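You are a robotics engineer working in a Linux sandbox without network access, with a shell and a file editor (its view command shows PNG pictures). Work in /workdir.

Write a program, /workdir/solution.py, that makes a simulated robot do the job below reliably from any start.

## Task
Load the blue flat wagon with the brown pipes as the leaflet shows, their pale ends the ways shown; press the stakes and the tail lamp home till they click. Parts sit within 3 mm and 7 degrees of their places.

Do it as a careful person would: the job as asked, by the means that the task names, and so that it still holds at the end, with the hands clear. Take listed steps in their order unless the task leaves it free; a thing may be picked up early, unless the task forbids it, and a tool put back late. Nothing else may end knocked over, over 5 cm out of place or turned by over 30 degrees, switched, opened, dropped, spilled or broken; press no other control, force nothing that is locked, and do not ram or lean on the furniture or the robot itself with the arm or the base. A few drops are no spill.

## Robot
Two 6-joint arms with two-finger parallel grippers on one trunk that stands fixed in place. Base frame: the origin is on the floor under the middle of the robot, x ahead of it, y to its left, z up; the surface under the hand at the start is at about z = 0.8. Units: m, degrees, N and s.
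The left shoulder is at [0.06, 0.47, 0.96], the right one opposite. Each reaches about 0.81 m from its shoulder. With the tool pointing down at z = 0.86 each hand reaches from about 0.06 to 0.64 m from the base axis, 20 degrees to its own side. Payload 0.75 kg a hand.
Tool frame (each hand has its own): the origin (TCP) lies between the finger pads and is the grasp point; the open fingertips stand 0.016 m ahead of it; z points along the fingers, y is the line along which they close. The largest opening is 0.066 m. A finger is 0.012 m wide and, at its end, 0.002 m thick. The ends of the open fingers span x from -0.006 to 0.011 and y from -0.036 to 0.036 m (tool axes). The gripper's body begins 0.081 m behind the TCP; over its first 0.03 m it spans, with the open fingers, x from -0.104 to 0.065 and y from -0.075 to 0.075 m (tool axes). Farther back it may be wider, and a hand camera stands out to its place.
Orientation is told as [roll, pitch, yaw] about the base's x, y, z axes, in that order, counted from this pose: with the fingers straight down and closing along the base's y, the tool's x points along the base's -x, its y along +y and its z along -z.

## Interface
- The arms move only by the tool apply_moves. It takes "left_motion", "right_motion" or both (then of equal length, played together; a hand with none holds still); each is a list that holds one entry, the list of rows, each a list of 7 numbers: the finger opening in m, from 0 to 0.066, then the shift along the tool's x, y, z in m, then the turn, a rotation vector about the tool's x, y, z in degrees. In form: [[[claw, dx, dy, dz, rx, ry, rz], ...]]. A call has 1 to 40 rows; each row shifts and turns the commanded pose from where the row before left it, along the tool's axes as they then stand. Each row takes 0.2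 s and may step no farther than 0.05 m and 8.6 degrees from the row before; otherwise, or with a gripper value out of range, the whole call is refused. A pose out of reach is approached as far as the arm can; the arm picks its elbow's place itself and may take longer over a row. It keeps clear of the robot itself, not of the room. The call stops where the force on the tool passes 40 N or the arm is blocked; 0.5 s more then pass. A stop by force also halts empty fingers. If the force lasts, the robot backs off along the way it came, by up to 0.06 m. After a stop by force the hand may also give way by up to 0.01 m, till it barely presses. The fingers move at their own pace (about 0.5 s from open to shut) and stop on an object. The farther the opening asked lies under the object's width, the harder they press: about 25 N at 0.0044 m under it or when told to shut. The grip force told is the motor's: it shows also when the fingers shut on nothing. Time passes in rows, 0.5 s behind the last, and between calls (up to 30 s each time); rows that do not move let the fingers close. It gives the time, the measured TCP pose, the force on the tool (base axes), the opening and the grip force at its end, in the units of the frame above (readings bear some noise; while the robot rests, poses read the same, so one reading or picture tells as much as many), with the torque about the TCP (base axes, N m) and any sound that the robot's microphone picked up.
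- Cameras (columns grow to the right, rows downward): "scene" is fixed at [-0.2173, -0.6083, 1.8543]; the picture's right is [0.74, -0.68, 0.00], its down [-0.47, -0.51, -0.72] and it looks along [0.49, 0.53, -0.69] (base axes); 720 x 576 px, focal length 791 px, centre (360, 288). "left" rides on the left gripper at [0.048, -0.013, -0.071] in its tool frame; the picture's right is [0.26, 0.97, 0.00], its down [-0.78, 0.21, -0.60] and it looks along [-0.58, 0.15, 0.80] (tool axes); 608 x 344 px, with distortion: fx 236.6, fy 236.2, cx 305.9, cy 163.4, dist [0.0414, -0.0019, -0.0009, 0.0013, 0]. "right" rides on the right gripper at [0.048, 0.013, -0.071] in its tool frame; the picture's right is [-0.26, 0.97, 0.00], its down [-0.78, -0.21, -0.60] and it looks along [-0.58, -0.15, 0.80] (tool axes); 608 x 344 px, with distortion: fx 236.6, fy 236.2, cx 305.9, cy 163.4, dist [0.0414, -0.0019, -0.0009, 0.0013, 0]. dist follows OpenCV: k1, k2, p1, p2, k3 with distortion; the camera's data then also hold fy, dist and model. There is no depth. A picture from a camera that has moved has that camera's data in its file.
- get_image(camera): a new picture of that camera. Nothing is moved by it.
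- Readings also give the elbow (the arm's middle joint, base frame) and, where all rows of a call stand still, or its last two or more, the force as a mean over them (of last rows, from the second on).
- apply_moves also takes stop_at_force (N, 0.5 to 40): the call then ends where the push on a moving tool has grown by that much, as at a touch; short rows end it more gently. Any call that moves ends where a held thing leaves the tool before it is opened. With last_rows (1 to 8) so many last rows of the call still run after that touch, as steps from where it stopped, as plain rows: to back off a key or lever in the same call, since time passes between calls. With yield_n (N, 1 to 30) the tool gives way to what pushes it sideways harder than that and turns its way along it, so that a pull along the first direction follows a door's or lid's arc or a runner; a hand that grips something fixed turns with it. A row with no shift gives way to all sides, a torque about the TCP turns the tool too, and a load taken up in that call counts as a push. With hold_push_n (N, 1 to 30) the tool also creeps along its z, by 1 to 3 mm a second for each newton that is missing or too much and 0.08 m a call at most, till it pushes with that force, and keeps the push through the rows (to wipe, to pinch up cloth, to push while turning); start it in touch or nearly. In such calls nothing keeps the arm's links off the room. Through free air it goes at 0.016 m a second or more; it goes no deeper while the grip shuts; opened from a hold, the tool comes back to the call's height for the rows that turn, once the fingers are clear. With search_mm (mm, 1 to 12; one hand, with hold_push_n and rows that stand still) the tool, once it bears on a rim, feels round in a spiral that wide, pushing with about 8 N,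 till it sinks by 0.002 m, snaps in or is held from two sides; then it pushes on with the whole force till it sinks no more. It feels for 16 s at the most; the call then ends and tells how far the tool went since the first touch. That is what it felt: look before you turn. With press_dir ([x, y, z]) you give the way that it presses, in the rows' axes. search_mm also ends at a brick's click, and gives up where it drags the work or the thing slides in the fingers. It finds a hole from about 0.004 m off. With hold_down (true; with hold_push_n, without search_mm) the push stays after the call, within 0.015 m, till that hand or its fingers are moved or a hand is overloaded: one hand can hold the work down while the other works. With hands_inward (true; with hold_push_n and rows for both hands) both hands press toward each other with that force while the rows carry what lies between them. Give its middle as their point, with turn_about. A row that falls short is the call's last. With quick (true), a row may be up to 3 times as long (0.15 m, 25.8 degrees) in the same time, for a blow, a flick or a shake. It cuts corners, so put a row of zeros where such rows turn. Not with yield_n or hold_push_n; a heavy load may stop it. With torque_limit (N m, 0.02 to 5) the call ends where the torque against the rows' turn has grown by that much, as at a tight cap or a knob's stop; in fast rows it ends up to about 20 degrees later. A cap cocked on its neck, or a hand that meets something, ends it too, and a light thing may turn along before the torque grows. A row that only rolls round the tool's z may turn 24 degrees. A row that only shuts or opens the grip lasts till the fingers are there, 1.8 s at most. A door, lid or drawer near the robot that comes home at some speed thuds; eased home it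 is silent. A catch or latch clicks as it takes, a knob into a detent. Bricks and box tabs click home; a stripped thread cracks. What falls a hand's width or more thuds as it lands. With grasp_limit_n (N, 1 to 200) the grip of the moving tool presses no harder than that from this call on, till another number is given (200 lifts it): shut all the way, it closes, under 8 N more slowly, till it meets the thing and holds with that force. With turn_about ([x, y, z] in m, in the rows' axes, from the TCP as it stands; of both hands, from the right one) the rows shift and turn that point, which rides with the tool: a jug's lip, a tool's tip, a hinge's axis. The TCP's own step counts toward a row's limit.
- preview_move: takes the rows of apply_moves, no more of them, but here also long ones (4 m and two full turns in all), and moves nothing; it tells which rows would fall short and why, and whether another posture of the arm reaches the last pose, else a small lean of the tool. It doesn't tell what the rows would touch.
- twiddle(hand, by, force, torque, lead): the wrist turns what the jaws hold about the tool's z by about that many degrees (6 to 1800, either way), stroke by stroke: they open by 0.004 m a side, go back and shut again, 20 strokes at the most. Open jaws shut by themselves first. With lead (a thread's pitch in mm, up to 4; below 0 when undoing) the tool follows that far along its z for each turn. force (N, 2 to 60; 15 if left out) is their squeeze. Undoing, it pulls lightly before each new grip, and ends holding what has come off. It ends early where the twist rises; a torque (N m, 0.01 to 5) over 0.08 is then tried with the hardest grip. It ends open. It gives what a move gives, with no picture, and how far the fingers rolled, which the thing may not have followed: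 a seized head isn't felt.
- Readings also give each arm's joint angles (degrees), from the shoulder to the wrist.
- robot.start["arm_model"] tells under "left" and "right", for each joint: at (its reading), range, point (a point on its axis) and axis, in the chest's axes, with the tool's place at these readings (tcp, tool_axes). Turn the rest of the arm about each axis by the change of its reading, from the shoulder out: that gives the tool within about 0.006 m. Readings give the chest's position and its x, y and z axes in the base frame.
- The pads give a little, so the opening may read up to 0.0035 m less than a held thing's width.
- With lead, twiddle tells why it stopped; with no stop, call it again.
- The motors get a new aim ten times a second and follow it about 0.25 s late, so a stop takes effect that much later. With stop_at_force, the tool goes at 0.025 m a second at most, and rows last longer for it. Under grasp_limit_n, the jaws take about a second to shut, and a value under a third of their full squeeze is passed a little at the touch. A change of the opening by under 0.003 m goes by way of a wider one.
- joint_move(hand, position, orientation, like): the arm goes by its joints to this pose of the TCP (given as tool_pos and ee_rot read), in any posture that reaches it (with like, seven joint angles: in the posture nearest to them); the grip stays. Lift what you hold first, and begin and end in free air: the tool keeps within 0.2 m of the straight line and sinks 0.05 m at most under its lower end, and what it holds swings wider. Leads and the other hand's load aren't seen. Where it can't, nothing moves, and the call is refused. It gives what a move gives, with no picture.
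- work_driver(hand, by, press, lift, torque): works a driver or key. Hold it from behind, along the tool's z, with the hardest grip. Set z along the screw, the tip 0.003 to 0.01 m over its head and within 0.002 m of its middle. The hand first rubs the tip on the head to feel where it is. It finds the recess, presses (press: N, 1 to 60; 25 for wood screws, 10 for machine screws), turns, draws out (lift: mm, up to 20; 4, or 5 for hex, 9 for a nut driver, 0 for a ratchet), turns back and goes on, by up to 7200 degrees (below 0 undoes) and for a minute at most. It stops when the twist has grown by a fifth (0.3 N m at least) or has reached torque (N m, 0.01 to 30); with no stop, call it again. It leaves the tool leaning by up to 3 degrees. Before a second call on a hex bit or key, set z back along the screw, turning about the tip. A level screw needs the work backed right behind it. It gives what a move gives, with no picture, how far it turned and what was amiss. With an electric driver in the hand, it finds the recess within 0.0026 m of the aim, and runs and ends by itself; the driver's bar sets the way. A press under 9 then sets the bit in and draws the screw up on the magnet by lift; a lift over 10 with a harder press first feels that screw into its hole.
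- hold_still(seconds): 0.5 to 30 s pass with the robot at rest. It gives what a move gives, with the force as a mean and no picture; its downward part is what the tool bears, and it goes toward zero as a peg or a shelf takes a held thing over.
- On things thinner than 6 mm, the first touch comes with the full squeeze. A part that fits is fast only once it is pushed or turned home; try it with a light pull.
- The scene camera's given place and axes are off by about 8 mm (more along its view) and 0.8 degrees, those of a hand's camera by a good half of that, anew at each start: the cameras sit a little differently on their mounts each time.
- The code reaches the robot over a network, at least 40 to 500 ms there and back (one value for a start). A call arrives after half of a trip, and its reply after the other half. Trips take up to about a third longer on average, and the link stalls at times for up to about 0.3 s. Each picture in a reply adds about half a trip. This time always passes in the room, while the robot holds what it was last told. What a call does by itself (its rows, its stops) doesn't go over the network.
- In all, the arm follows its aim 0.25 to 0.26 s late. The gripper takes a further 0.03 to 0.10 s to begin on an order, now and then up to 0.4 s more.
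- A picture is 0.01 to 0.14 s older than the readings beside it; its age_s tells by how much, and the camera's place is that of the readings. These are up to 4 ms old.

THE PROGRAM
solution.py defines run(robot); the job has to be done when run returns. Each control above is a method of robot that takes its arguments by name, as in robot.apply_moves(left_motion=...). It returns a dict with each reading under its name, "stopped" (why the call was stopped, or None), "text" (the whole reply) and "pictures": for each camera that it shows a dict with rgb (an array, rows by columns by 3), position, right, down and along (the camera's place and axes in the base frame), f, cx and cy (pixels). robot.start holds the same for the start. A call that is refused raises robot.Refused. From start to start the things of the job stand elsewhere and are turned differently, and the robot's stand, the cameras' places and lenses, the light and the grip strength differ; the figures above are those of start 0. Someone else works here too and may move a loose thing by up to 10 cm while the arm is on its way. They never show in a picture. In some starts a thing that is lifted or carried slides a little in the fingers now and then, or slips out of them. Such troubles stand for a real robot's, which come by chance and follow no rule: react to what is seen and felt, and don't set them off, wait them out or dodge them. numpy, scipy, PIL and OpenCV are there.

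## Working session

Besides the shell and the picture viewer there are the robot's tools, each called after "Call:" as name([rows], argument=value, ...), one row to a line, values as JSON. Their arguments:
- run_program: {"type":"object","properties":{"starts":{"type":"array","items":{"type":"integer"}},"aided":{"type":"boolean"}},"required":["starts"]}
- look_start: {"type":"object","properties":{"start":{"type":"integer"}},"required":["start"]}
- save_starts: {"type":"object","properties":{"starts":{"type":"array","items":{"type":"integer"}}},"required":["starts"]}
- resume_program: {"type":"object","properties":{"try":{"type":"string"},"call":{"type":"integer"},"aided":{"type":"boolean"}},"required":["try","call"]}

Start 0 reads:
time: 0.0
left_tool_pos: [0.268, 0.1096, 1.0639]
left_ee_rot: [1.2, 0.6, -0.3]
left_contact_force: [0.1, -0.4, -0.5]
left_ft_torque: [-0.03, 0.02, -0.02]
left_width: 0.066
left_finger_force: 0.1
left_joint angles: [60.0, 12.2, 0.0, 73.4, 0.0, 95.8, 59.6]
left_elbow: [0.121, 0.3651, 1.241]
right_tool_pos: [0.2695, -0.104, 1.0642]
right_ee_rot: [-1.1, 0.6, 0.3]
right_contact_force: [-0.1, -0.6, -0.1]
right_ft_torque: [0.0, 0.0, 0.01]
right_width: 0.066
right_finger_force: 0.0
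right_joint angles: [60.2, 13.4, 0.0, 71.7, 0.0, 96.2, 59.9]
right_elbow: [0.1231, -0.3589, 1.2382]
chest position: [-0.0001, 0.0, 0.9597]
chest axes: [[1.0, 0.0, 0.0], [0.0, 1.0, 0.0], [0.0, 0.0, 1.0]]
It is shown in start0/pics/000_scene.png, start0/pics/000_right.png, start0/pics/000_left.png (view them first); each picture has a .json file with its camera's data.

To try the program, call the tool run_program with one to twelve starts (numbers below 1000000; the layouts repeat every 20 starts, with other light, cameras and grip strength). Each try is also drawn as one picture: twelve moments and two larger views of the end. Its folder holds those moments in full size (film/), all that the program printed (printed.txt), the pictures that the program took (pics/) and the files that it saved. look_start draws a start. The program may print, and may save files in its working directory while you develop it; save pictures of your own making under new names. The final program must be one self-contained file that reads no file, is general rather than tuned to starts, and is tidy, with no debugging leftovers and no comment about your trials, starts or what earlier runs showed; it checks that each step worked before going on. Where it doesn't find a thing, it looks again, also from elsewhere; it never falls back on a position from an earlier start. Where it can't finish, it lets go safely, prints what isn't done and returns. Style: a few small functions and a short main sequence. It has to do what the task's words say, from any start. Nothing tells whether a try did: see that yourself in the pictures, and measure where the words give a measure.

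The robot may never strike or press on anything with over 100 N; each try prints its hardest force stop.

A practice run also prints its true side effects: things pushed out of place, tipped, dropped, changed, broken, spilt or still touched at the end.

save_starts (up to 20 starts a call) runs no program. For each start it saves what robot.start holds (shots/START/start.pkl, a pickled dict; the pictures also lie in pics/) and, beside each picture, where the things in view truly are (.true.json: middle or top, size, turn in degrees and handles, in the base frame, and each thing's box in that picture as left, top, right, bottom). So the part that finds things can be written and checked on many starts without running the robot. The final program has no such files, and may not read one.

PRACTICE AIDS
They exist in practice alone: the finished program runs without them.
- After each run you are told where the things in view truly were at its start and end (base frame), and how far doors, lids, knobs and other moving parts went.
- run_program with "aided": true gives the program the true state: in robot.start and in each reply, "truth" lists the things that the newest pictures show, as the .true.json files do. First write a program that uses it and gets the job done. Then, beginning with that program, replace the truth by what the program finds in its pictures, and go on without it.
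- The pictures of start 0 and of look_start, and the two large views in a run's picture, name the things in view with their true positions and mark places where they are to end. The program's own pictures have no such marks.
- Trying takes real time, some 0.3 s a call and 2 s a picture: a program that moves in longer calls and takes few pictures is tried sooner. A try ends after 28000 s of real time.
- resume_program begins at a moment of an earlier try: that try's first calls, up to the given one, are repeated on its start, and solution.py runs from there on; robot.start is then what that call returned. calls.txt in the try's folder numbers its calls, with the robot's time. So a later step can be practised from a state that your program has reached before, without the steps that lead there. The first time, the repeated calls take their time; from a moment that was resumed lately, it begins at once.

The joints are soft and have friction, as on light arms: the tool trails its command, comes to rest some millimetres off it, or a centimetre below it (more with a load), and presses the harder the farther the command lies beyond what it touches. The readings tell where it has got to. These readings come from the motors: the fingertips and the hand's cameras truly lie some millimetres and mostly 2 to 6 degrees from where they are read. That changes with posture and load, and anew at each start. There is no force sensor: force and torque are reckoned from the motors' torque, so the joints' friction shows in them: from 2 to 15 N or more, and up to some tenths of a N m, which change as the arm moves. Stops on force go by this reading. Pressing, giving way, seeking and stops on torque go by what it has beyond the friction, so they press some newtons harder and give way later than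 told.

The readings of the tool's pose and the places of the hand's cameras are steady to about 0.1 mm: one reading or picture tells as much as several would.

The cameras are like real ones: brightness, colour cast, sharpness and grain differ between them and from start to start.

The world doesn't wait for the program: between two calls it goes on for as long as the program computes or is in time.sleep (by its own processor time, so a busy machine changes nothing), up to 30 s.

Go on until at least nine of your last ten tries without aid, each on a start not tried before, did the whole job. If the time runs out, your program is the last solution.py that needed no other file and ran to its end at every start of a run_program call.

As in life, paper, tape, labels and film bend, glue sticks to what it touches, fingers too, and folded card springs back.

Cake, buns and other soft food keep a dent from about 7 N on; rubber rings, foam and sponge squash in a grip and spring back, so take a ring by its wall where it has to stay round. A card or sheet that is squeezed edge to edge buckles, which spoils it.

```bash
cd /workdir; ls -laR . | head -50; cat start0/pics/*.json; nproc; free -g; python3 -c "import sys, numpy, scipy, cv2, PIL; print(sys.version, numpy.__version__, scipy.__version__, cv2.__version__, PIL.__version__)"
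```

```text
.:
total 16
drwxr-xr-x  4 agent agent 4096 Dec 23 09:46 .
drwxr-xr-x 22 root  root  4096 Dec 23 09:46 ..
drwxr-xr-x  2 agent agent 4096 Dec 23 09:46 pics
drwxr-xr-x  3 agent agent 4096 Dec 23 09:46 start0

./pics:
total 8
drwxr-xr-x 2 agent agent 4096 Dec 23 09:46 .
drwxr-xr-x 4 agent agent 4096 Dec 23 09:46 ..

./start0:
total 12
drwxr-xr-x 3 agent agent 4096 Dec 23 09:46 .
drwxr-xr-x 4 agent agent 4096 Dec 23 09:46 ..
drwxr-xr-x 2 agent agent 4096 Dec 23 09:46 pics

./start0/pics:
total 1336
drwxr-xr-x 2 agent agent   4096 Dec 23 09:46 .
drwxr-xr-x 3 agent agent   4096 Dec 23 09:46 ..
-rw-r--r-- 1 agent agent    275 Jan  1  1970 000_left.json
-rw-r--r-- 1 agent agent 289495 Jan  1  1970 000_left.png
-rw-r--r-- 1 agent agent    278 Jan  1  1970 000_right.json
-rw-r--r-- 1 agent agent 345831 Jan  1  1970 000_right.png
-rw-r--r-- 1 agent agent    200 Jan  1  1970 000_scene.json
-rw-r--r-- 1 agent agent 705964 Jan  1  1970 000_scene.png
{"position": [0.2209, 0.0957, 1.1342], "right": [-0.2483, 0.9684, 0.0223], "down": [0.7839, 0.1874, 0.592], "along": [0.569, 0.1645, -0.8056], "f": 236.6, "cx": 305.9, "cy": 163.4, "fy": 236.2, "dist": [0.0414, -0.0019, -0.0009, 0.0013, 0], "model": "radial", "age_s": 0.098}{"position": [0.2212, -0.0903, 1.1353], "right": [0.2536, 0.967, -0.0224], "down": [0.7822, -0.1914, 0.5928], "along": [0.569, -0.1679, -0.8051], "f": 236.6, "cx": 305.9, "cy": 163.4, "fy": 236.2, "dist": [0.0414, -0.0019, -0.0009, 0.0013, 0], "model": "radial", "age_s": 0.096}{"position": [-0.2173, -0.6083, 1.8543], "right": [0.7375, -0.6753, 0.0], "down": [-0.4656, -0.5084, -0.7244], "along": [0.4892, 0.5343, -0.6894], "f": 791.3, "cx": 360.0, "cy": 288.0, "age_s": 0.105}2
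               total        used        free      shared  buff/cache   available
Mem:               3           0           3           0           0           3
Swap:              0           0           0
3.13.15 (main, Aug  5 2026, 12:25:43) [GCC 15.3.0] 2.3.5 1.16.1 4.12.0 12.3.0
```

View /workdir/start0/pics/000_scene.png

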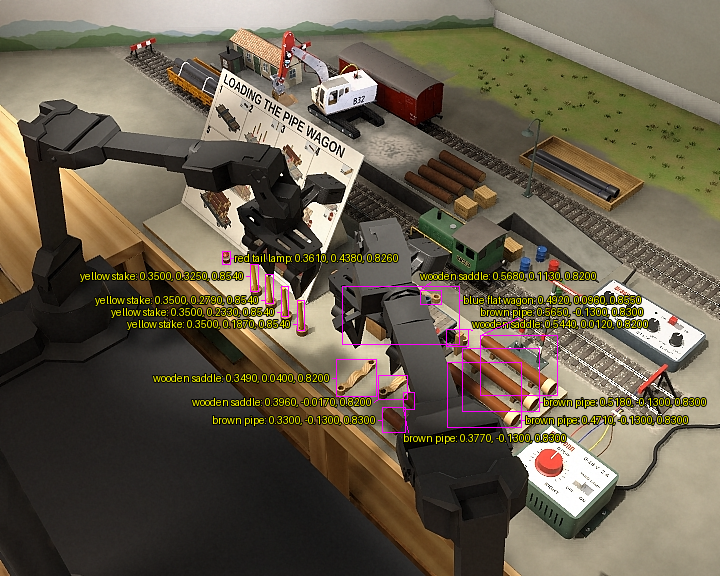

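View /workdir/start0/pics/000_right.png

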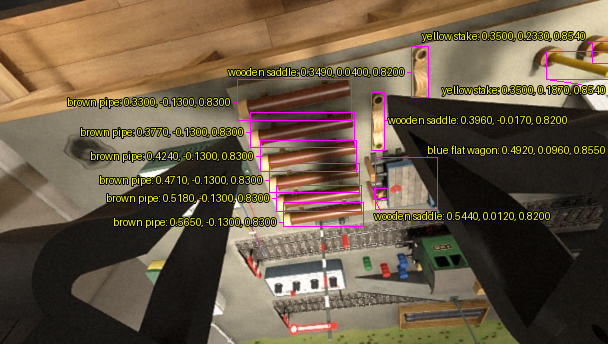

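View /workdir/start0/pics/000_left.png

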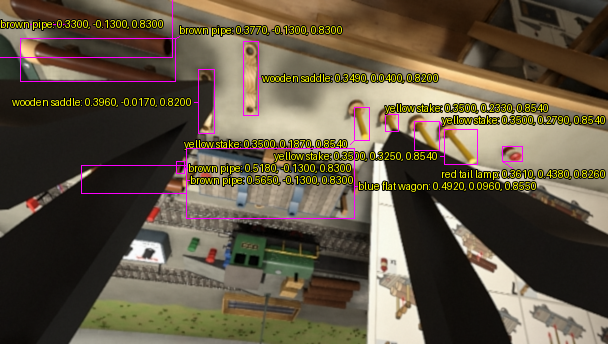

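Call:
save_starts(starts=[0,1,2,3,4,5,6,7,8,9,10,11,12,13,14,15,16,17,18,19])

```text
shots/0: start.pkl, pics/000_scene.true.json, pics/000_right.true.json, pics/000_left.true.json
shots/1: start.pkl, pics/000_scene.true.json, pics/000_right.true.json, pics/000_left.true.json
shots/2: start.pkl, pics/000_scene.true.json, pics/000_right.true.json, pics/000_left.true.json
shots/3: start.pkl, pics/000_scene.true.json, pics/000_right.true.json, pics/000_left.true.json
shots/4: start.pkl, pics/000_scene.true.json, pics/000_right.true.json, pics/000_left.true.json
shots/5: start.pkl, pics/000_scene.true.json, pics/000_right.true.json, pics/000_left.true.json
shots/6: start.pkl, pics/000_scene.true.json, pics/000_right.true.json, pics/000_left.true.json
shots/7: start.pkl, pics/000_scene.true.json, pics/000_right.true.json, pics/000_left.true.json
shots/8: start.pkl, pics/000_scene.true.json, pics/000_right.true.json, pics/000_left.true.json
shots/9: start.pkl, pics/000_scene.true.json, pics/000_right.true.json, pics/000_left.true.json
shots/10: start.pkl, pics/000_scene.true.json, pics/000_right.true.json, pics/000_left.true.json
shots/11: start.pkl, pics/000_scene.true.json, pics/000_right.true.json, pics/000_left.true.json
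shots/12: start.pkl, pics/000_scene.true.json, pics/000_right.true.json, pics/000_left.true.json
shots/13: start.pkl, pics/000_scene.true.json, pics/000_right.true.json, pics/000_left.true.json
shots/14: start.pkl, pics/000_scene.true.json, pics/000_right.true.json, pics/000_left.true.json
shots/15: start.pkl, pics/000_scene.true.json, pics/000_right.true.json, pics/000_left.true.json
shots/16: start.pkl, pics/000_scene.true.json, pics/000_right.true.json, pics/000_left.true.json
shots/17: start.pkl, pics/000_scene.true.json, pics/000_right.true.json, pics/000_left.true.json
shots/18: start.pkl, pics/000_scene.true.json, pics/000_right.true.json, pics/000_left.true.json
shots/19: start.pkl, pics/000_scene.true.json, pics/000_right.true.json, pics/000_left.true.json
```

```bash
cd /workdir; ls -R shots/0; cat shots/0/pics/000_scene.true.json; echo; python3 -c "
import pickle
s=pickle.load(open('shots/0/start.pkl','rb'))
for k,v in s.items():
    if k=='pictures':
        for c,p in v.items(): print(c,{a:(b if a!='rgb' else b.shape) for a,b in p.items()})
    else: print(k,v)
"
```

```text
shots/0:
pics
start.pkl

shots/0/pics:
000_left.json
000_left.png
000_left.true.json
000_right.json
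000_right.png
000_right.true.json
000_scene.json
000_scene.png
000_scene.true.json
{"time_s": 0.0, "things": [{"name": "brown pipe", "centre": [0.33, -0.13, 0.83], "size": [0.15, 0.025, 0.026], "yaw": -90.0, "tilt": 0, "foot_top_z": [0.817, 0.843], "box": [382, 407, 405, 432]}, {"name": "brown pipe", "centre": [0.377, -0.13, 0.83], "size": [0.15, 0.025, 0.026], "yaw": -90.0, "tilt": 0, "foot_top_z": [0.817, 0.843], "box": [403, 392, 414, 409]}, {"name": "wooden saddle", "centre": [0.568, 0.113, 0.82], "size": [0.014, 0.09, 0.012], "yaw": 28.0, "tilt": 0, "foot_top_z": [0.814, 0.826], "box": [420, 290, 441, 304]}, {"name": "wooden saddle", "centre": [0.349, 0.04, 0.82], "size": [0.014, 0.09, 0.012], "yaw": -85.0, "tilt": 0, "foot_top_z": [0.814, 0.826], "box": [336, 359, 376, 396]}, {"name": "brown pipe", "centre": [0.424, -0.13, 0.83], "size": [0.15, 0.025, 0.026], "yaw": -90.0, "tilt": 0, "foot_top_z": [0.817, 0.843]}, {"name": "brown pipe", "centre": [0.471, -0.13, 0.83], "size": [0.15, 0.025, 0.026], "yaw": -90.0, "tilt": 0, "foot_top_z": [0.817, 0.843], "box": [447, 362, 521, 427]}, {"name": "wooden saddle", "centre": [0.544, 0.012, 0.82], "size": [0.014, 0.09, 0.012], "yaw": 2.0, "tilt": 0, "foot_top_z": [0.814, 0.826], "box": [446, 329, 468, 346]}, {"name": "wooden saddle", "centre": [0.396, -0.017, 0.82], "size": [0.014, 0.09, 0.012], "yaw": 89.0, "tilt": 0, "foot_top_z": [0.814, 0.826], "box": [378, 375, 407, 399]}, {"name": "brown pipe", "centre": [0.518, -0.13, 0.83], "size": [0.15, 0.025, 0.026], "yaw": -90.0, "tilt": 0, "foot_top_z": [0.817, 0.843], "box": [462, 348, 539, 411]}, {"name": "brown pipe", "centre": [0.565, -0.13, 0.83], "size": [0.15, 0.025, 0.026], "yaw": -90.0, "tilt": 0, "foot_top_z": [0.817, 0.843], "box": [480, 335, 557, 395]}, {"name": "yellow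 stake", "centre": [0.35, 0.325, 0.854], "size": [0.008, 0.008, 0.08], "yaw": -90.0, "tilt": 0, "foot_top_z": [0.814, 0.894], "box": [250, 264, 258, 291]}, {"name": "yellow stake", "centre": [0.35, 0.279, 0.854], "size": [0.008, 0.008, 0.08], "yaw": -90.0, "tilt": 0, "foot_top_z": [0.814, 0.894], "box": [265, 274, 273, 303]}, {"name": "yellow stake", "centre": [0.35, 0.233, 0.854], "size": [0.008, 0.008, 0.08], "yaw": -90.0, "tilt": 0, "foot_top_z": [0.814, 0.894], "box": [281, 286, 288, 316]}, {"name": "yellow stake", "centre": [0.35, 0.187, 0.854], "size": [0.008, 0.008, 0.08], "yaw": -90.0, "tilt": 0, "foot_top_z": [0.814, 0.894], "box": [297, 300, 304, 330]}, {"name": "red tail lamp", "centre": [0.361, 0.438, 0.826], "size": [0.014, 0.014, 0.024], "yaw": 168.0, "tilt": 0, "foot_top_z": [0.814, 0.838], "box": [222, 251, 230, 264]}, {"name": "blue flat wagon", "centre": [0.492, 0.096, 0.855], "size": [0.257, 0.09, 0.044], "yaw": -90.0, "tilt": 0, "foot_top_z": [0.833, 0.877], "box": [342, 286, 459, 344]}]}
stopped None
text time: 0.0
left_tool_pos: [0.268, 0.1096, 1.0639]
left_ee_rot: [1.2, 0.6, -0.3]
left_contact_force: [0.1, -0.4, -0.5]
left_ft_torque: [-0.03, 0.02, -0.02]
left_width: 0.066
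left_finger_force: 0.1
left_joint angles: [60.0, 12.2, 0.0, 73.4, 0.0, 95.8, 59.6]
left_elbow: [0.121, 0.3651, 1.241]
right_tool_pos: [0.2695, -0.104, 1.0642]
right_ee_rot: [-1.1, 0.6, 0.3]
right_contact_force: [-0.1, -0.6, -0.1]
right_ft_torque: [0.0, 0.0, 0.01]
right_width: 0.066
right_finger_force: 0.0
right_joint angles: [60.2, 13.4, 0.0, 71.7, 0.0, 96.2, 59.9]
right_elbow: [0.1231, -0.3589, 1.2382]
chest position: [-0.0001, 0.0, 0.9597]
chest axes: [[1.0, 0.0, 0.0], [0.0, 1.0, 0.0], [0.0, 0.0, 1.0]]
time 0.0
left_tool_pos [0.268, 0.1096, 1.0639]
left_ee_rot [1.2, 0.6, -0.3]
left_contact_force [0.1, -0.4, -0.5]
left_ft_torque [-0.03, 0.02, -0.02]
left_width 0.066
left_finger_force 0.1
left_joint angles [60.0, 12.2, 0.0, 73.4, 0.0, 95.8, 59.6]
left_elbow [0.121, 0.3651, 1.241]
right_tool_pos [0.2695, -0.104, 1.0642]
right_ee_rot [-1.1, 0.6, 0.3]
right_contact_force [-0.1, -0.6, -0.1]
right_ft_torque [0.0, 0.0, 0.01]
right_width 0.066
right_finger_force 0.0
right_joint angles [60.2, 13.4, 0.0, 71.7, 0.0, 96.2, 59.9]
right_elbow [0.1231, -0.3589, 1.2382]
chest position [-0.0001, 0.0, 0.9597]
chest axes [[1.0, 0.0, 0.0], [0.0, 1.0, 0.0], [0.0, 0.0, 1.0]]
scene {'position': array([-0.2173, -0.6083,  1.8543]), 'right': array([ 0.7375, -0.6753,  0.    ]), 'down': array([-0.4656, -0.5084, -0.7244]), 'along': array([ 0.4892,  0.5343, -0.6894]), 'f': 791.3, 'cx': 360.0, 'cy': 288.0, 'age_s': 0.105, 'rgb': (576, 720, 3)}
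right {'position': array([ 0.2212, -0.0903,  1.1353]), 'right': array([ 0.2536,  0.967 , -0.0224]), 'down': array([ 0.7822, -0.1914,  0.5928]), 'along': array([ 0.569 , -0.1679, -0.8051]), 'f': 236.6, 'cx': 305.9, 'cy': 163.4, 'fy': 236.2, 'dist': array([ 0.0414, -0.0019, -0.0009,  0.0013,  0.    ]), 'model': 'radial', 'age_s': 0.096, 'rgb': (344, 608, 3)}
left {'position': array([0.2209, 0.0957, 1.1342]), 'right': array([-0.2483,  0.9684,  0.0223]), 'down': array([0.7839, 0.1874, 0.592 ]), 'along': array([ 0.569 ,  0.1645, -0.8056]), 'f': 236.6, 'cx': 305.9, 'cy': 163.4, 'fy': 236.2, 'dist': array([ 0.0414, -0.0019, -0.0009,  0.0013,  0.    ]), 'model': 'radial', 'age_s': 0.098, 'rgb': (344, 608, 3)}
arm_model {'left': {'at': [60.01, 12.19, 0.0, 73.42, -0.01, 95.76, 59.64], 'range': [[-175.0, 175.0], [-104.0, 70.0], [0.0, 0.0], [2.0, 178.0], [-175.0, 175.0], [-105.0, 126.0], [-175.0, 175.0]], 'point': [[0.06, 0.47, -0.0481], [0.06, 0.47, 0.0], [0.06, 0.47, 0.0], [0.1207, 0.3647, 0.2807], [0.2204, 0.192, 0.296], [0.2702, 0.1057, 0.3037], [0.269, 0.1078, 0.199]], 'axis': [[0.0, 0.0, -1.0], [0.8661, 0.4998, 0.0], [0.0, 0.0, 0.0], [0.8661, 0.4998, 0.0], [-0.4983, 0.8636, -0.0767], [0.8661, 0.4998, 0.0002], [0.0117, -0.0207, 0.9997]], 'slides': [False, False, False, False, False, False, False], 'tcp': [0.268, 0.1098, 0.104], 'tool_axes': [[-0.9999, 0.0055, 0.011], [0.0057, 0.9998, 0.0206], [-0.0109, 0.0207, -0.9997]]}, 'right': {'at': [60.22, 13.38, 0.0, 71.67, -0.03, 96.24, 59.91], 'range': [[-175.0, 175.0], [-104.0, 70.0], [0.0, 0.0], [2.0, 178.0], [-175.0, 175.0], [-105.0, 126.0], [-175.0, 175.0]], 'point': [[0.06, -0.47, -0.048], [0.06, -0.47, 0.0], [0.06, -0.47, 0.0], [0.1233, -0.3594, 0.2781], [0.2222, -0.1865, 0.2953], [0.2717, -0.1, 0.3039], [0.2706, -0.1021, 0.1992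]], 'axis': [[0.0, 0.0, 1.0], [-0.868, 0.4966, 0.0], [0.0, 0.0, 0.0], [-0.868, 0.4966, 0.0], [0.4948, 0.8647, 0.0862], [-0.8679, 0.4967, -0.0005], [-0.0108, -0.0199, -0.9997]], 'slides': [False, False, False, False, False, False, False], 'tcp': [0.2696, -0.104, 0.1042], 'tool_axes': [[-0.9999, -0.0045, 0.0101], [-0.0047, 0.9998, -0.0198], [-0.01, -0.0199, -0.9998]]}}
```

```bash
cd /workdir; python3 -c "
import json,glob
for s in range(20):
    d={}
    seen=set(); L=[]
    for c in ['scene','left','right']:
        for t in json.load(open(f'shots/{s}/pics/000_{c}.true.json'))['things']:
            k=(t['name'],tuple(t['centre']))
            if k not in seen:
                seen.add(k); L.append(t)
    print('== start',s)
    L.sort(key=lambda t:(t['name'],t['centre']))
    import itertools
    for n,g in itertools.groupby(L,key=lambda t:t['name']):
        g=list(g)
        print('  ',n,g[0]['size'],' | '.join('%.3f %.3f %.3f y%.0f'%(*t['centre'],t['yaw'])+('' if t['size']==g[0]['size'] else str(t['size'])) for t in g))
"
python3 -c "
import cv2,numpy as np
for k in range(5):
    ims=[cv2.imread(f'/workdir/shots/{s}/pics/000_scene.png') for s in range(4*k,4*k+4)]
    cv2.imwrite(f'/tmp/m{k}.png',np.vstack([np.hstack(ims[:2]),np.hstack(ims[2:])]))
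"
```

```text
== start 0
   blue flat wagon [0.257, 0.09, 0.044] 0.492 0.096 0.855 y-90
   brown pipe [0.15, 0.025, 0.026] 0.330 -0.130 0.830 y-90 | 0.377 -0.130 0.830 y-90 | 0.424 -0.130 0.830 y-90 | 0.471 -0.130 0.830 y-90 | 0.518 -0.130 0.830 y-90 | 0.565 -0.130 0.830 y-90
   red tail lamp [0.014, 0.014, 0.024] 0.361 0.438 0.826 y168
   wooden saddle [0.014, 0.09, 0.012] 0.349 0.040 0.820 y-85 | 0.396 -0.017 0.820 y89 | 0.544 0.012 0.820 y2 | 0.568 0.113 0.820 y28
   yellow stake [0.008, 0.008, 0.08] 0.350 0.187 0.854 y-90 | 0.350 0.233 0.854 y-90 | 0.350 0.279 0.854 y-90 | 0.350 0.325 0.854 y-90
== start 1
   blue flat wagon [0.257, 0.09, 0.044] 0.492 0.096 0.855 y-90
   brown pipe [0.15, 0.025, 0.026] 0.330 -0.130 0.830 y-90 | 0.377 -0.130 0.830 y-90 | 0.424 -0.130 0.830 y-90 | 0.471 -0.130 0.830 y-90 | 0.518 -0.130 0.830 y-90 | 0.565 -0.130 0.830 y-90
   red tail lamp [0.014, 0.014, 0.024] 0.332 0.457 0.826 y41
   wooden saddle [0.014, 0.09, 0.012] 0.331 0.097 0.820 y176 | 0.364 0.032 0.820 y-90 | 0.403 0.135 0.820 y-76 | 0.578 0.051 0.820 y154
   yellow stake [0.008, 0.008, 0.08] 0.350 0.187 0.854 y-90 | 0.350 0.233 0.854 y-90 | 0.350 0.279 0.854 y-90 | 0.350 0.325 0.854 y-90
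== start 2
   blue flat wagon [0.257, 0.09, 0.044] 0.542 0.146 0.855 y-90
   brown pipe [0.15, 0.025, 0.026] 0.380 -0.080 0.830 y-90 | 0.427 -0.080 0.830 y-90 | 0.474 -0.080 0.830 y-90 | 0.521 -0.080 0.830 y-90 | 0.568 -0.080 0.830 y-90 | 0.615 -0.080 0.830 y-90
   red tail lamp [0.014, 0.014, 0.024] 0.391 0.450 0.826 y25
   wooden saddle [0.014, 0.09, 0.012] 0.414 0.034 0.820 y-90 | 0.414 0.130 0.820 y-90 | 0.426 0.071 0.820 y76 | 0.429 0.189 0.820 y-122
   yellow stake [0.008, 0.008, 0.08] 0.400 0.237 0.854 y-90 | 0.400 0.283 0.854 y-90 | 0.400 0.329 0.854 y-90 | 0.400 0.375 0.854 y-90
== start 3Traceback (most recent call last):
  File "<string>", line 16, in <module>
    print('  ',n,g[0]['size'],' | '.join('%.3f %.3f %.3f y%.0f'%(*t['centre'],t['yaw'])+('' if t['size']==g[0]['size'] else str(t['size'])) for t in g))
                 ~~~~^^^^^^^^
KeyError: 'size'
```

View /tmp/m0.png

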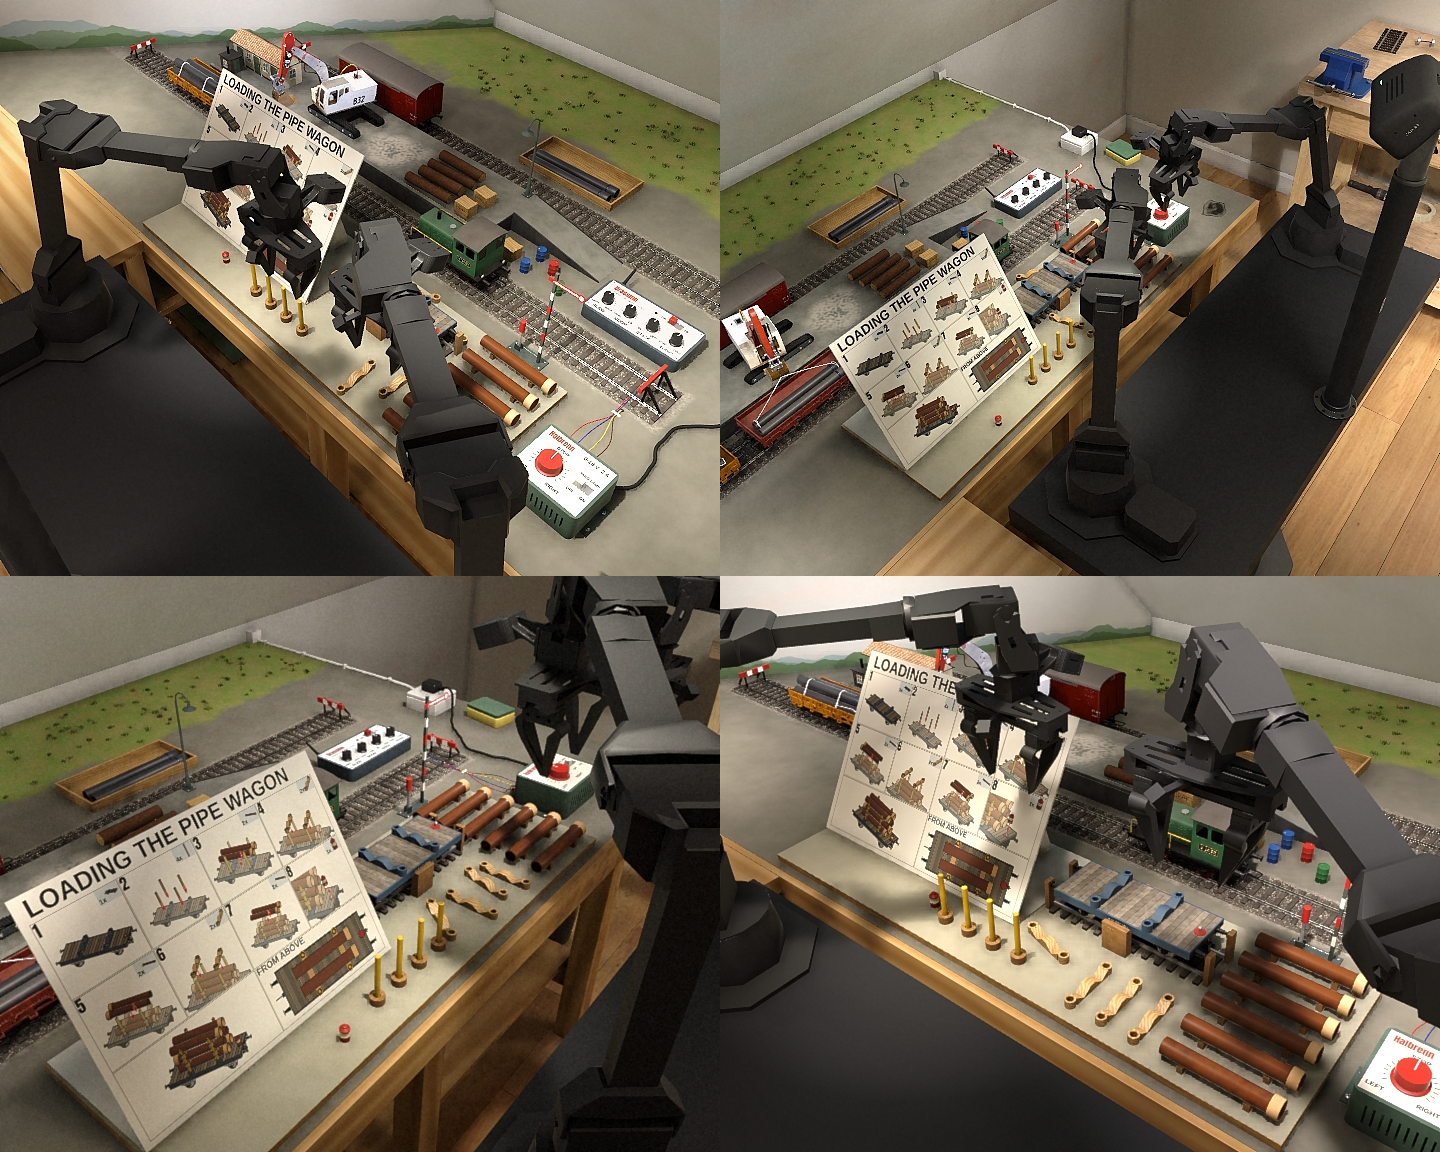

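```bash
cd /workdir; mkdir -p tools; cat > tools/truth.py <<'E'
import json,glob,itertools,pickle,sys
def things(s):
    seen=set(); L=[]
    for c in ['scene','left','right']:
        for t in json.load(open(f'/workdir/shots/{s}/pics/000_{c}.true.json'))['things']:
            k=(t['name'],tuple(t.get('centre',t.get('top',[]))))
            if k not in seen:
                seen.add(k); L.append(t)
    return L
if __name__=='__main__':
  for s in range(3,20):
    L=things(s)
    st=pickle.load(open(f'/workdir/shots/{s}/start.pkl','rb'))
    print('== start',s, st['left_tool_pos'],st['right_tool_pos'],st['chest position'],st['scene']['position'],st['scene']['f'], st['arm_model']['left']['point'][1])
    for t in L:
        if 'size' not in t: print('   ??',t)
    L=[t for t in L if 'size' in t]
    L.sort(key=lambda t:(t['name'],t['centre']))
    for n,g in itertools.groupby(L,key=lambda t:t['name']):
        g=list(g)
        print('  ',n[-6:],' | '.join('%.3f %.3f %.3f y%.0f'%(*t['centre'],t['yaw']) for t in (g if 'sad' in n else g[:1])), len(g))
E
python3 tools/truth.py
```

```text
Traceback (most recent call last):
  File "/workdir/tools/truth.py", line 14, in <module>
    print('== start',s, st['left_tool_pos'],st['right_tool_pos'],st['chest position'],st['scene']['position'],st['scene']['f'], st['arm_model']['left']['point'][1])
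                                                                                      ~~^^^^^^^^^
KeyError: 'scene'
```

View /tmp/m1.png

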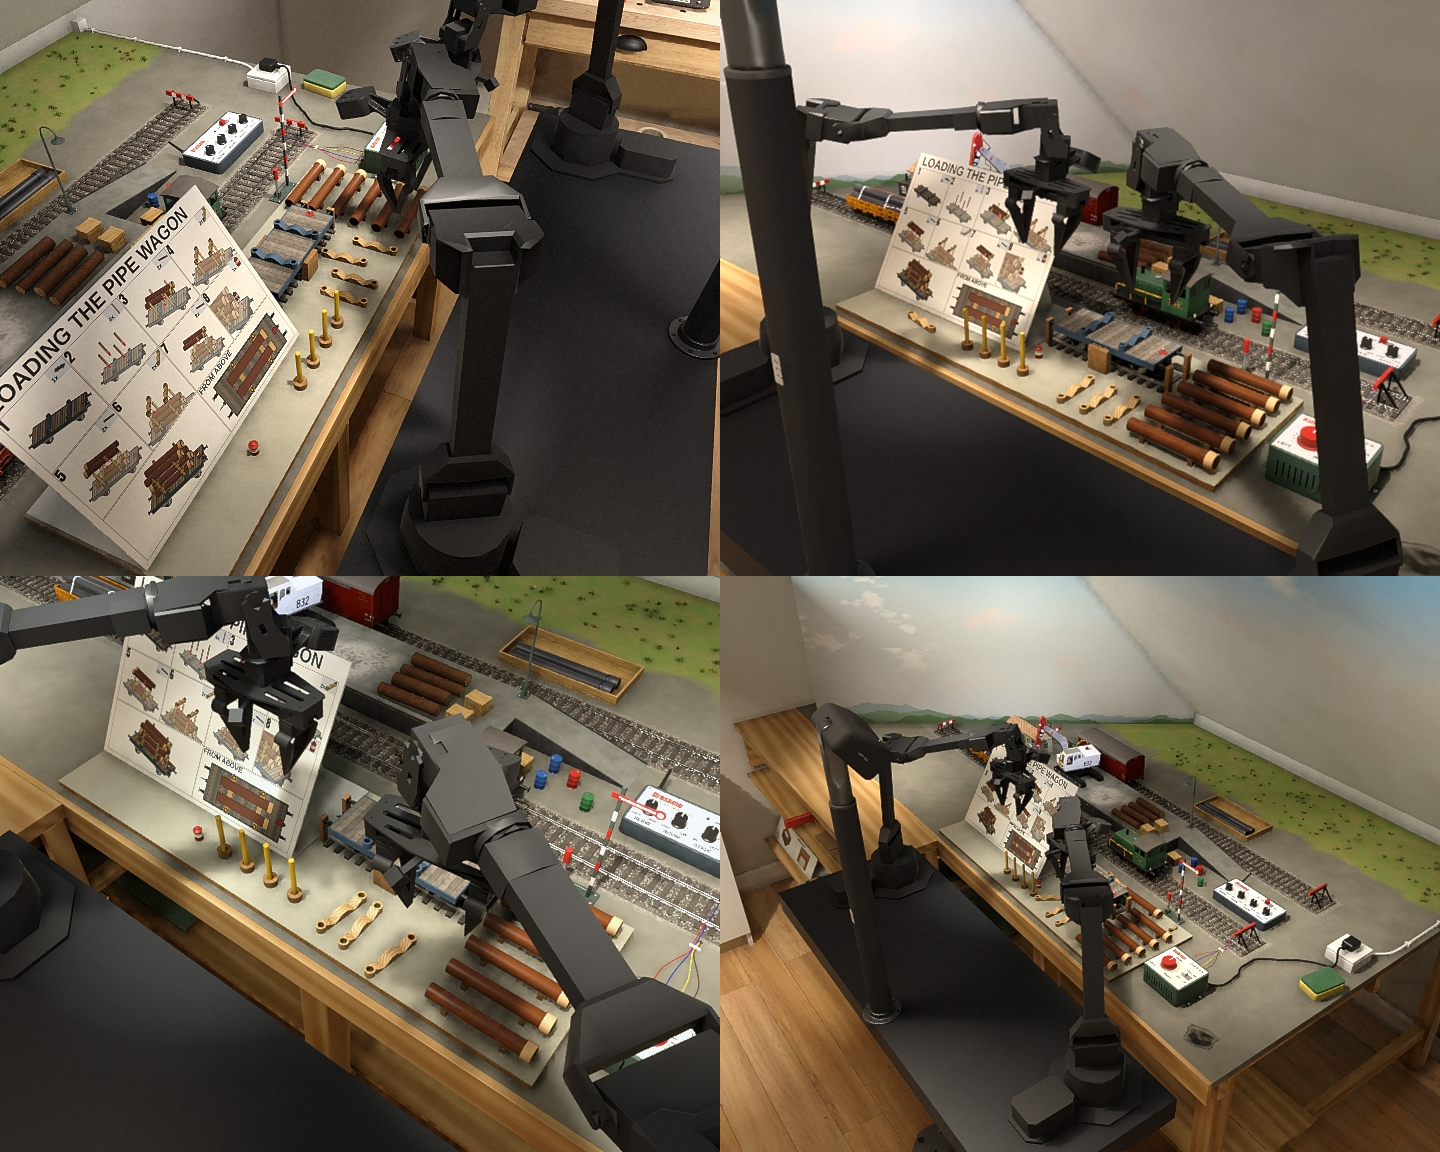

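View /tmp/m2.png

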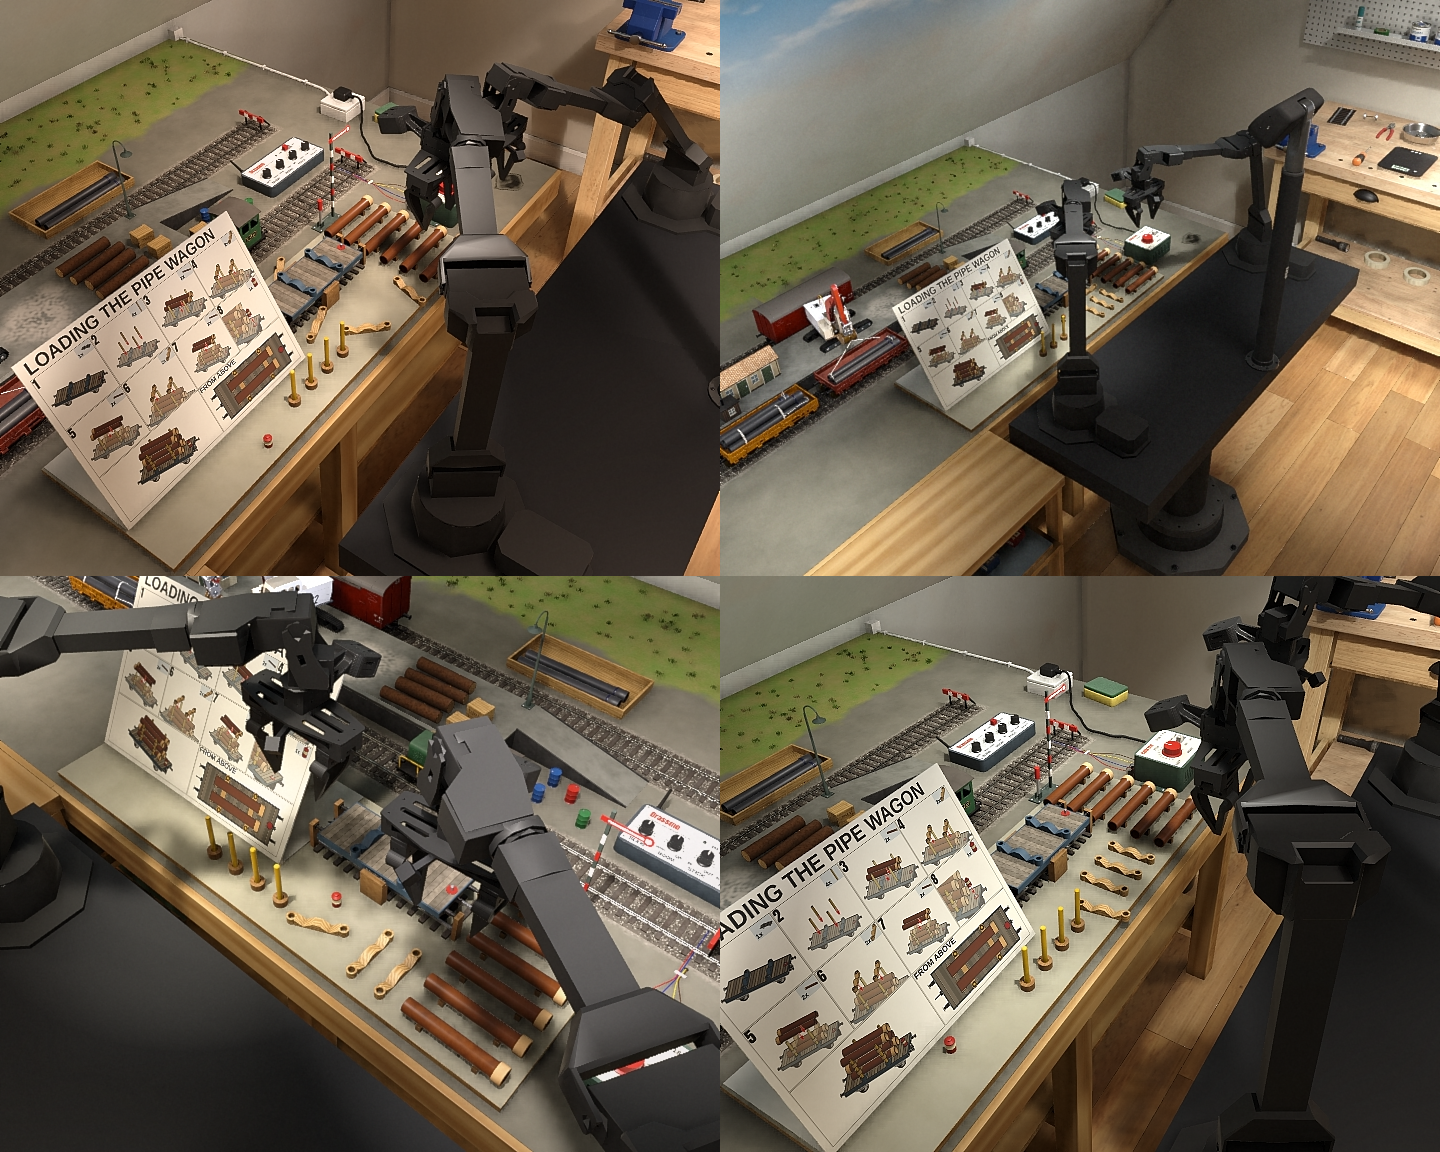

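```bash
cd /workdir; sed -i "s/st\['scene'\]/st['pictures']['scene']/g" tools/truth.py; python3 tools/truth.py
```

```text
== start 3 [0.3512, 0.2277, 1.0651] [0.28, -0.0697, 1.1023] [0.0001, 0.0, 0.96] [-0.2774 -0.3669  1.5265] 791.3 [0.06, 0.47, 0.0]
   ?? {'name': 'blue flat wagon first wheelset', 'centre': [0.442, 0.161, 0.837], 'moves': 'turns', 'axis': [1.0, 0.0, 0.0], 'pivot': [0.442, 0.161, 0.837], 'now': -0.0, 'shut_open': [0.0, 360.0], 'box': [359, 334, 377, 343]}
   n pipe 0.280 -0.130 0.830 y-90 6
   l lamp 0.314 0.362 0.826 y-169 1
   saddle 0.314 -0.016 0.820 y-90 | 0.314 0.032 0.820 y-90 | 0.314 0.080 0.820 y-90 | 0.346 0.174 0.820 y163 4
    stake 0.300 0.187 0.854 y-90 4
== start 4 [0.2666, 0.1142, 1.0648] [0.2672, -0.1106, 1.0647] [-0.0001, -0.0, 0.9601] [0.0365 0.8385 1.6353] 651.0 [0.06, 0.47, 0.0]
    wagon 0.492 0.096 0.855 y-90 1
   n pipe 0.330 -0.130 0.830 y-90 6
   l lamp 0.358 0.455 0.826 y-8 1
   saddle 0.364 -0.016 0.820 y-90 | 0.364 0.080 0.820 y-90 | 0.364 0.128 0.820 y-90 | 0.404 0.036 0.820 y93 4
    stake 0.350 0.187 0.854 y-90 4
== start 5 [0.3185, 0.1537, 1.0639] [0.278, -0.0771, 1.0643] [0.0001, 0.0, 0.96] [-0.5621 -0.6397  1.5291] 791.3 [0.06, 0.47, 0.0]
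    wagon 0.442 0.096 0.855 y-90 1
   n pipe 0.280 -0.130 0.830 y-90 6
   l lamp 0.360 0.204 0.826 y172 1
   saddle 0.307 0.460 0.820 y-10 | 0.314 -0.016 0.820 y-90 | 0.314 0.032 0.820 y-90 | 0.314 0.080 0.820 y-90 4
    stake 0.300 0.187 0.854 y-90 4
== start 6 [0.3579, 0.2158, 1.0643] [0.2781, -0.0767, 1.0638] [0.0002, 0.0, 0.9602] [-0.1381 -0.305   1.6481] 760.1 [0.06, 0.47, 0.0]
   n pipe 0.330 -0.130 0.830 y-90 6
    board 0.447 0.220 0.831 y-90 1
   l lamp 0.350 0.380 0.826 y-90 1
   saddle 0.349 0.018 0.820 y-100 | 0.364 0.080 0.820 y-90 | 0.366 0.115 0.820 y81 | 0.565 0.018 0.820 y36 4
    stake 0.350 0.187 0.854 y-90 4
== start 7 [0.2984, 0.1911, 1.1308] [0.2758, -0.0841, 1.0637] [-0.0001, 0.0001, 0.96] [-0.6494 -1.3392  2.1871] 791.3 [0.06, 0.47, 0.0]
   ?? {'name': 'signal arm', 'centre': [0.611, -0.158, 1.0], 'moves': 'turns', 'axis': [-1.0, 0.0, 0.0], 'pivot': [0.615, -0.14, 1.0], 'now': -0.0, 'shut_open': [0.0, 45.0], 'box': [460, 284, 479, 299]}
   n pipe 0.330 -0.130 0.830 y-90 6
   l lamp 0.384 0.208 0.826 y-70 1
   saddle 0.364 0.032 0.820 y-90 | 0.364 0.080 0.820 y-90 | 0.378 0.139 0.820 y-124 | 0.577 0.090 0.820 y-9 4
    stake 0.350 0.187 0.854 y-90 4
== start 8 [0.269, 0.231, 1.154] [0.2873, -0.0087, 1.0627] [0.0002, 0.0, 0.96] [-0.1746  1.0726  1.8629] 791.3 [0.06, 0.47, 0.0]
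   ?? {'name': 'signal arm', 'centre': [0.661, -0.058, 1.0], 'moves': 'turns', 'axis': [-1.0, 0.0, 0.0], 'pivot': [0.665, -0.04, 1.0], 'now': -0.0, 'shut_open': [0.0, 45.0], 'box': [329, 125, 350, 144]}
   n pipe 0.380 -0.030 0.830 y-90 6
   l lamp 0.380 0.518 0.826 y18 1
   saddle 0.388 0.083 0.820 y-108 | 0.398 0.214 0.820 y-46 | 0.479 0.260 0.820 y-160 | 0.628 0.191 0.820 y-149 4
    stake 0.400 0.287 0.854 y-90 4
== start 9 [0.312, 0.167, 1.0644] [0.2675, -0.1096, 1.0645] [-0.0, 0.0002, 0.96] [-0.8528  1.6194  2.2348] 791.3 [0.06, 0.47, 0.0]
    wagon 0.442 0.096 0.855 y-90 1
   n pipe 0.280 -0.130 0.830 y-90 6
   l lamp 0.353 0.170 0.826 y172 1
   saddle 0.314 -0.016 0.820 y-90 | 0.314 0.032 0.820 y-90 | 0.314 0.080 0.820 y-90 | 0.386 0.013 0.820 y-1 4
    stake 0.300 0.187 0.854 y-90 4
== start 10 [0.3205, 0.15, 1.0646] [0.2752, -0.0862, 1.0639] [0.0, 0.0002, 0.9601] [-0.1401 -0.3343  1.6645] 752.1 [0.06, 0.47, 0.0]
    wagon 0.442 0.096 0.855 y-90 1
   n pipe 0.280 -0.130 0.830 y-90 6
   l lamp 0.350 0.125 0.826 y-48 1
   saddle 0.303 0.118 0.820 y-156 | 0.314 -0.016 0.820 y-90 | 0.314 0.032 0.820 y-90 | 0.519 0.091 0.820 y-16 4
    stake 0.300 0.187 0.854 y-90 4
== start 11 [0.2638, 0.1203, 1.0648] [0.2764, -0.0849, 1.0976] [0.0001, 0.0001, 0.9599] [0.0401 0.8441 1.5734] 701.0 [0.06, 0.47, 0.0]
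    wagon 0.592 0.096 0.855 y-90 1
   n pipe 0.430 -0.130 0.830 y-90 6
   l lamp 0.475 0.466 0.826 y26 1
   saddle 0.433 0.137 0.820 y100 | 0.464 -0.016 0.820 y-90 | 0.464 0.032 0.820 y-90 | 0.464 0.080 0.820 y-90 4
    stake 0.450 0.187 0.854 y-90 4
== start 12 [0.309, 0.1727, 1.0644] [0.2652, -0.1142, 1.0649] [-0.0001, 0.0001, 0.9602] [-0.1627 -0.3814  1.5385] 791.3 [0.06, 0.47, 0.0]
    wagon 0.492 0.096 0.855 y-90 1
   n pipe 0.330 -0.130 0.830 y-90 6
   l lamp 0.352 0.414 0.826 y-116 1
   saddle 0.364 0.032 0.820 y-90 | 0.364 0.080 0.820 y-90 | 0.393 0.114 0.820 y-97 | 0.577 -0.005 0.820 y-123 4
    stake 0.350 0.187 0.854 y-90 4
== start 13 [0.2703, 0.1056, 1.0643] [0.2741, -0.0896, 1.0941] [0.0, -0.0001, 0.96] [-0.0516  0.8804  1.5007] 729.8 [0.06, 0.47, 0.0]
    wagon 0.542 0.096 0.855 y-90 1
   n pipe 0.380 -0.130 0.830 y-90 6
   l lamp 0.409 0.423 0.826 y-15 1
   saddle 0.390 0.017 0.820 y99 | 0.414 -0.016 0.820 y-90 | 0.414 0.080 0.820 y-90 | 0.453 0.143 0.820 y67 4
    stake 0.400 0.187 0.854 y-90 4
== start 14 [0.3928, 0.2972, 1.0651] [0.2792, -0.0724, 1.064] [-0.0001, -0.0004, 0.9599] [-0.2058 -0.4107  1.471 ] 791.3 [0.06, 0.47, 0.0]
   ?? {'name': 'blue flat wagon first wheelset', 'centre': [0.442, 0.211, 0.837], 'moves': 'turns', 'axis': [1.0, 0.0, 0.0], 'pivot': [0.442, 0.211, 0.837], 'now': -0.0, 'shut_open': [0.0, 360.0], 'box': [339, 332, 352, 338]}
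   n pipe 0.280 -0.080 0.830 y-90 6
   l lamp 0.310 0.514 0.826 y-108 1
   saddle 0.314 0.082 0.820 y-90 | 0.314 0.130 0.820 y-90 | 0.314 0.178 0.820 y-90 | 0.515 0.053 0.820 y28 4
    stake 0.300 0.237 0.854 y-90 4
== start 15 [0.3499, 0.2295, 1.0648] [0.2763, -0.0815, 1.0641] [-0.0001, -0.0002, 0.9599] [-0.5809  1.3739  1.8281] 791.3 [0.06, 0.47, 0.0]
    wagon 0.542 0.146 0.855 y-90 1
   n pipe 0.380 -0.080 0.830 y-90 6
   l lamp 0.393 0.470 0.826 y-32 1
   saddle 0.414 0.082 0.820 y-90 | 0.414 0.130 0.820 y-90 | 0.414 0.178 0.820 y-90 | 0.445 0.020 0.820 y94 4
    stake 0.400 0.237 0.854 y-90 4
== start 16 [0.3067, 0.1765, 1.0649] [0.2766, -0.0811, 1.0639] [0.0001, -0.0001, 0.96] [-0.2968 -0.4023  1.4602] 791.3 [0.06, 0.47, 0.0]
   ?? {'name': 'blue flat wagon first wheelset', 'centre': [0.442, 0.161, 0.837], 'moves': 'turns', 'axis': [1.0, 0.0, 0.0], 'pivot': [0.442, 0.161, 0.837], 'now': -0.0, 'shut_open': [0.0, 360.0], 'box': [337, 352, 355, 362]}
    wagon 0.442 0.096 0.855 y-90 1
   n pipe 0.280 -0.130 0.830 y-90 6
   l lamp 0.282 0.430 0.826 y48 1
   saddle 0.281 0.069 0.820 y80 | 0.304 0.022 0.820 y-97 | 0.354 0.154 0.820 y44 3
    stake 0.300 0.187 0.854 y-90 4
== start 17 [0.3066, 0.1775, 1.0648] [0.275, -0.0872, 1.0637] [0.0, 0.0001, 0.9599] [-0.0848  0.9456  1.4862] 721.8 [0.06, 0.47, 0.0]
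    wagon 0.492 0.146 0.855 y-90 1
   n pipe 0.330 -0.080 0.830 y-90 6
   l lamp 0.352 0.406 0.826 y98 1
   saddle 0.334 0.084 0.820 y73 | 0.364 0.034 0.820 y-90 | 0.364 0.130 0.820 y-90 | 0.406 0.213 0.820 y-15 4
    stake 0.350 0.237 0.854 y-90 4
== start 18 [0.307, 0.1778, 1.1265] [0.28, -0.0695, 1.0638] [-0.0002, 0.0, 0.96] [-0.0216  0.9062  1.5204] 691.4 [0.06, 0.47, 0.0]
    wagon 0.492 0.096 0.855 y-90 1
   n pipe 0.330 -0.130 0.830 y-90 6
   l lamp 0.367 0.475 0.826 y-134 1
   saddle 0.364 -0.016 0.820 y-90 | 0.364 0.032 0.820 y-90 | 0.364 0.080 0.820 y-90 | 0.391 0.162 0.820 y5 4
    stake 0.350 0.187 0.854 y-90 4
== start 19 [0.2909, 0.2027, 1.1114] [0.2852, -0.0404, 1.0903] [0.0001, -0.0001, 0.9599] [-0.5598 -0.7058  1.2564] 791.3 [0.06, 0.47, 0.0]
    wagon 0.442 0.146 0.855 y-90 1
   n pipe 0.280 -0.080 0.830 y-90 6
   l lamp 0.324 0.465 0.826 y-145 1
   saddle 0.290 0.083 0.820 y-80 | 0.314 0.130 0.820 y-90 | 0.314 0.178 0.820 y-90 | 0.514 0.076 0.820 y9 4
    stake 0.300 0.237 0.854 y-90 4
```

Call:
look_start(start=2)

```text
time: 0.0
left_tool_pos: [0.2838, 0.214, 1.1483]
left_ee_rot: [0.8, 0.6, -0.2]
left_contact_force: [-0.5, 0.1, -0.5]
left_ft_torque: [-0.03, -0.05, -0.02]
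left_width: 0.066
left_finger_force: 0.0
left_joint angles: [48.9, -0.5, 0.0, 73.6, 0.0, 108.0, 48.6]
left_elbow: [0.0971, 0.4269, 1.261]
right_tool_pos: [0.2815, -0.061, 1.0636]
right_ee_rot: [-1.1, 0.6, 0.4]
right_contact_force: [-0.3, 0.1, 0.2]
right_ft_torque: [0.0, 0.01, 0.0]
right_width: 0.066
right_finger_force: 0.0
right_joint angles: [61.5, 23.5, 0.0, 56.6, 0.1, 101.3, 61.1]
right_elbow: [0.143, -0.3171, 1.211]
chest position: [-0.0001, -0.0001, 0.9599]
chest axes: [[1.0, 0.0, 0.0], [0.0, 1.0, 0.0], [0.0, 0.0, 1.0]]
pictures: runs/002_start2/pics/000_scene.png, runs/002_start2/pics/000_right.png, runs/002_start2/pics/000_left.png
```

View /workdir/runs/002_start2/pics/000_scene.png

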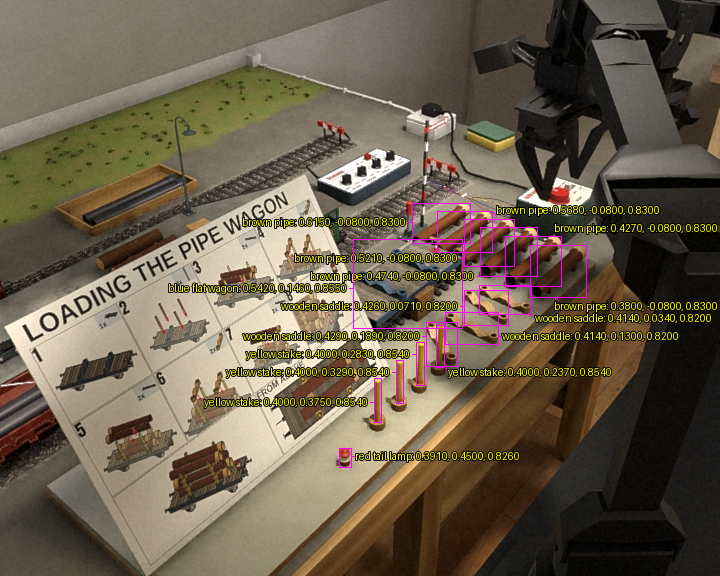

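```bash
cd /workdir; python3 -c "
import cv2,numpy as np
im=cv2.imread('shots/2/pics/000_scene.png')
c=im[160:576,0:420]
cv2.imwrite('/tmp/a.png',cv2.resize(c,None,fx=3.4,fy=3.4,interpolation=cv2.INTER_CUBIC))
"
```

```text
(no output)
```

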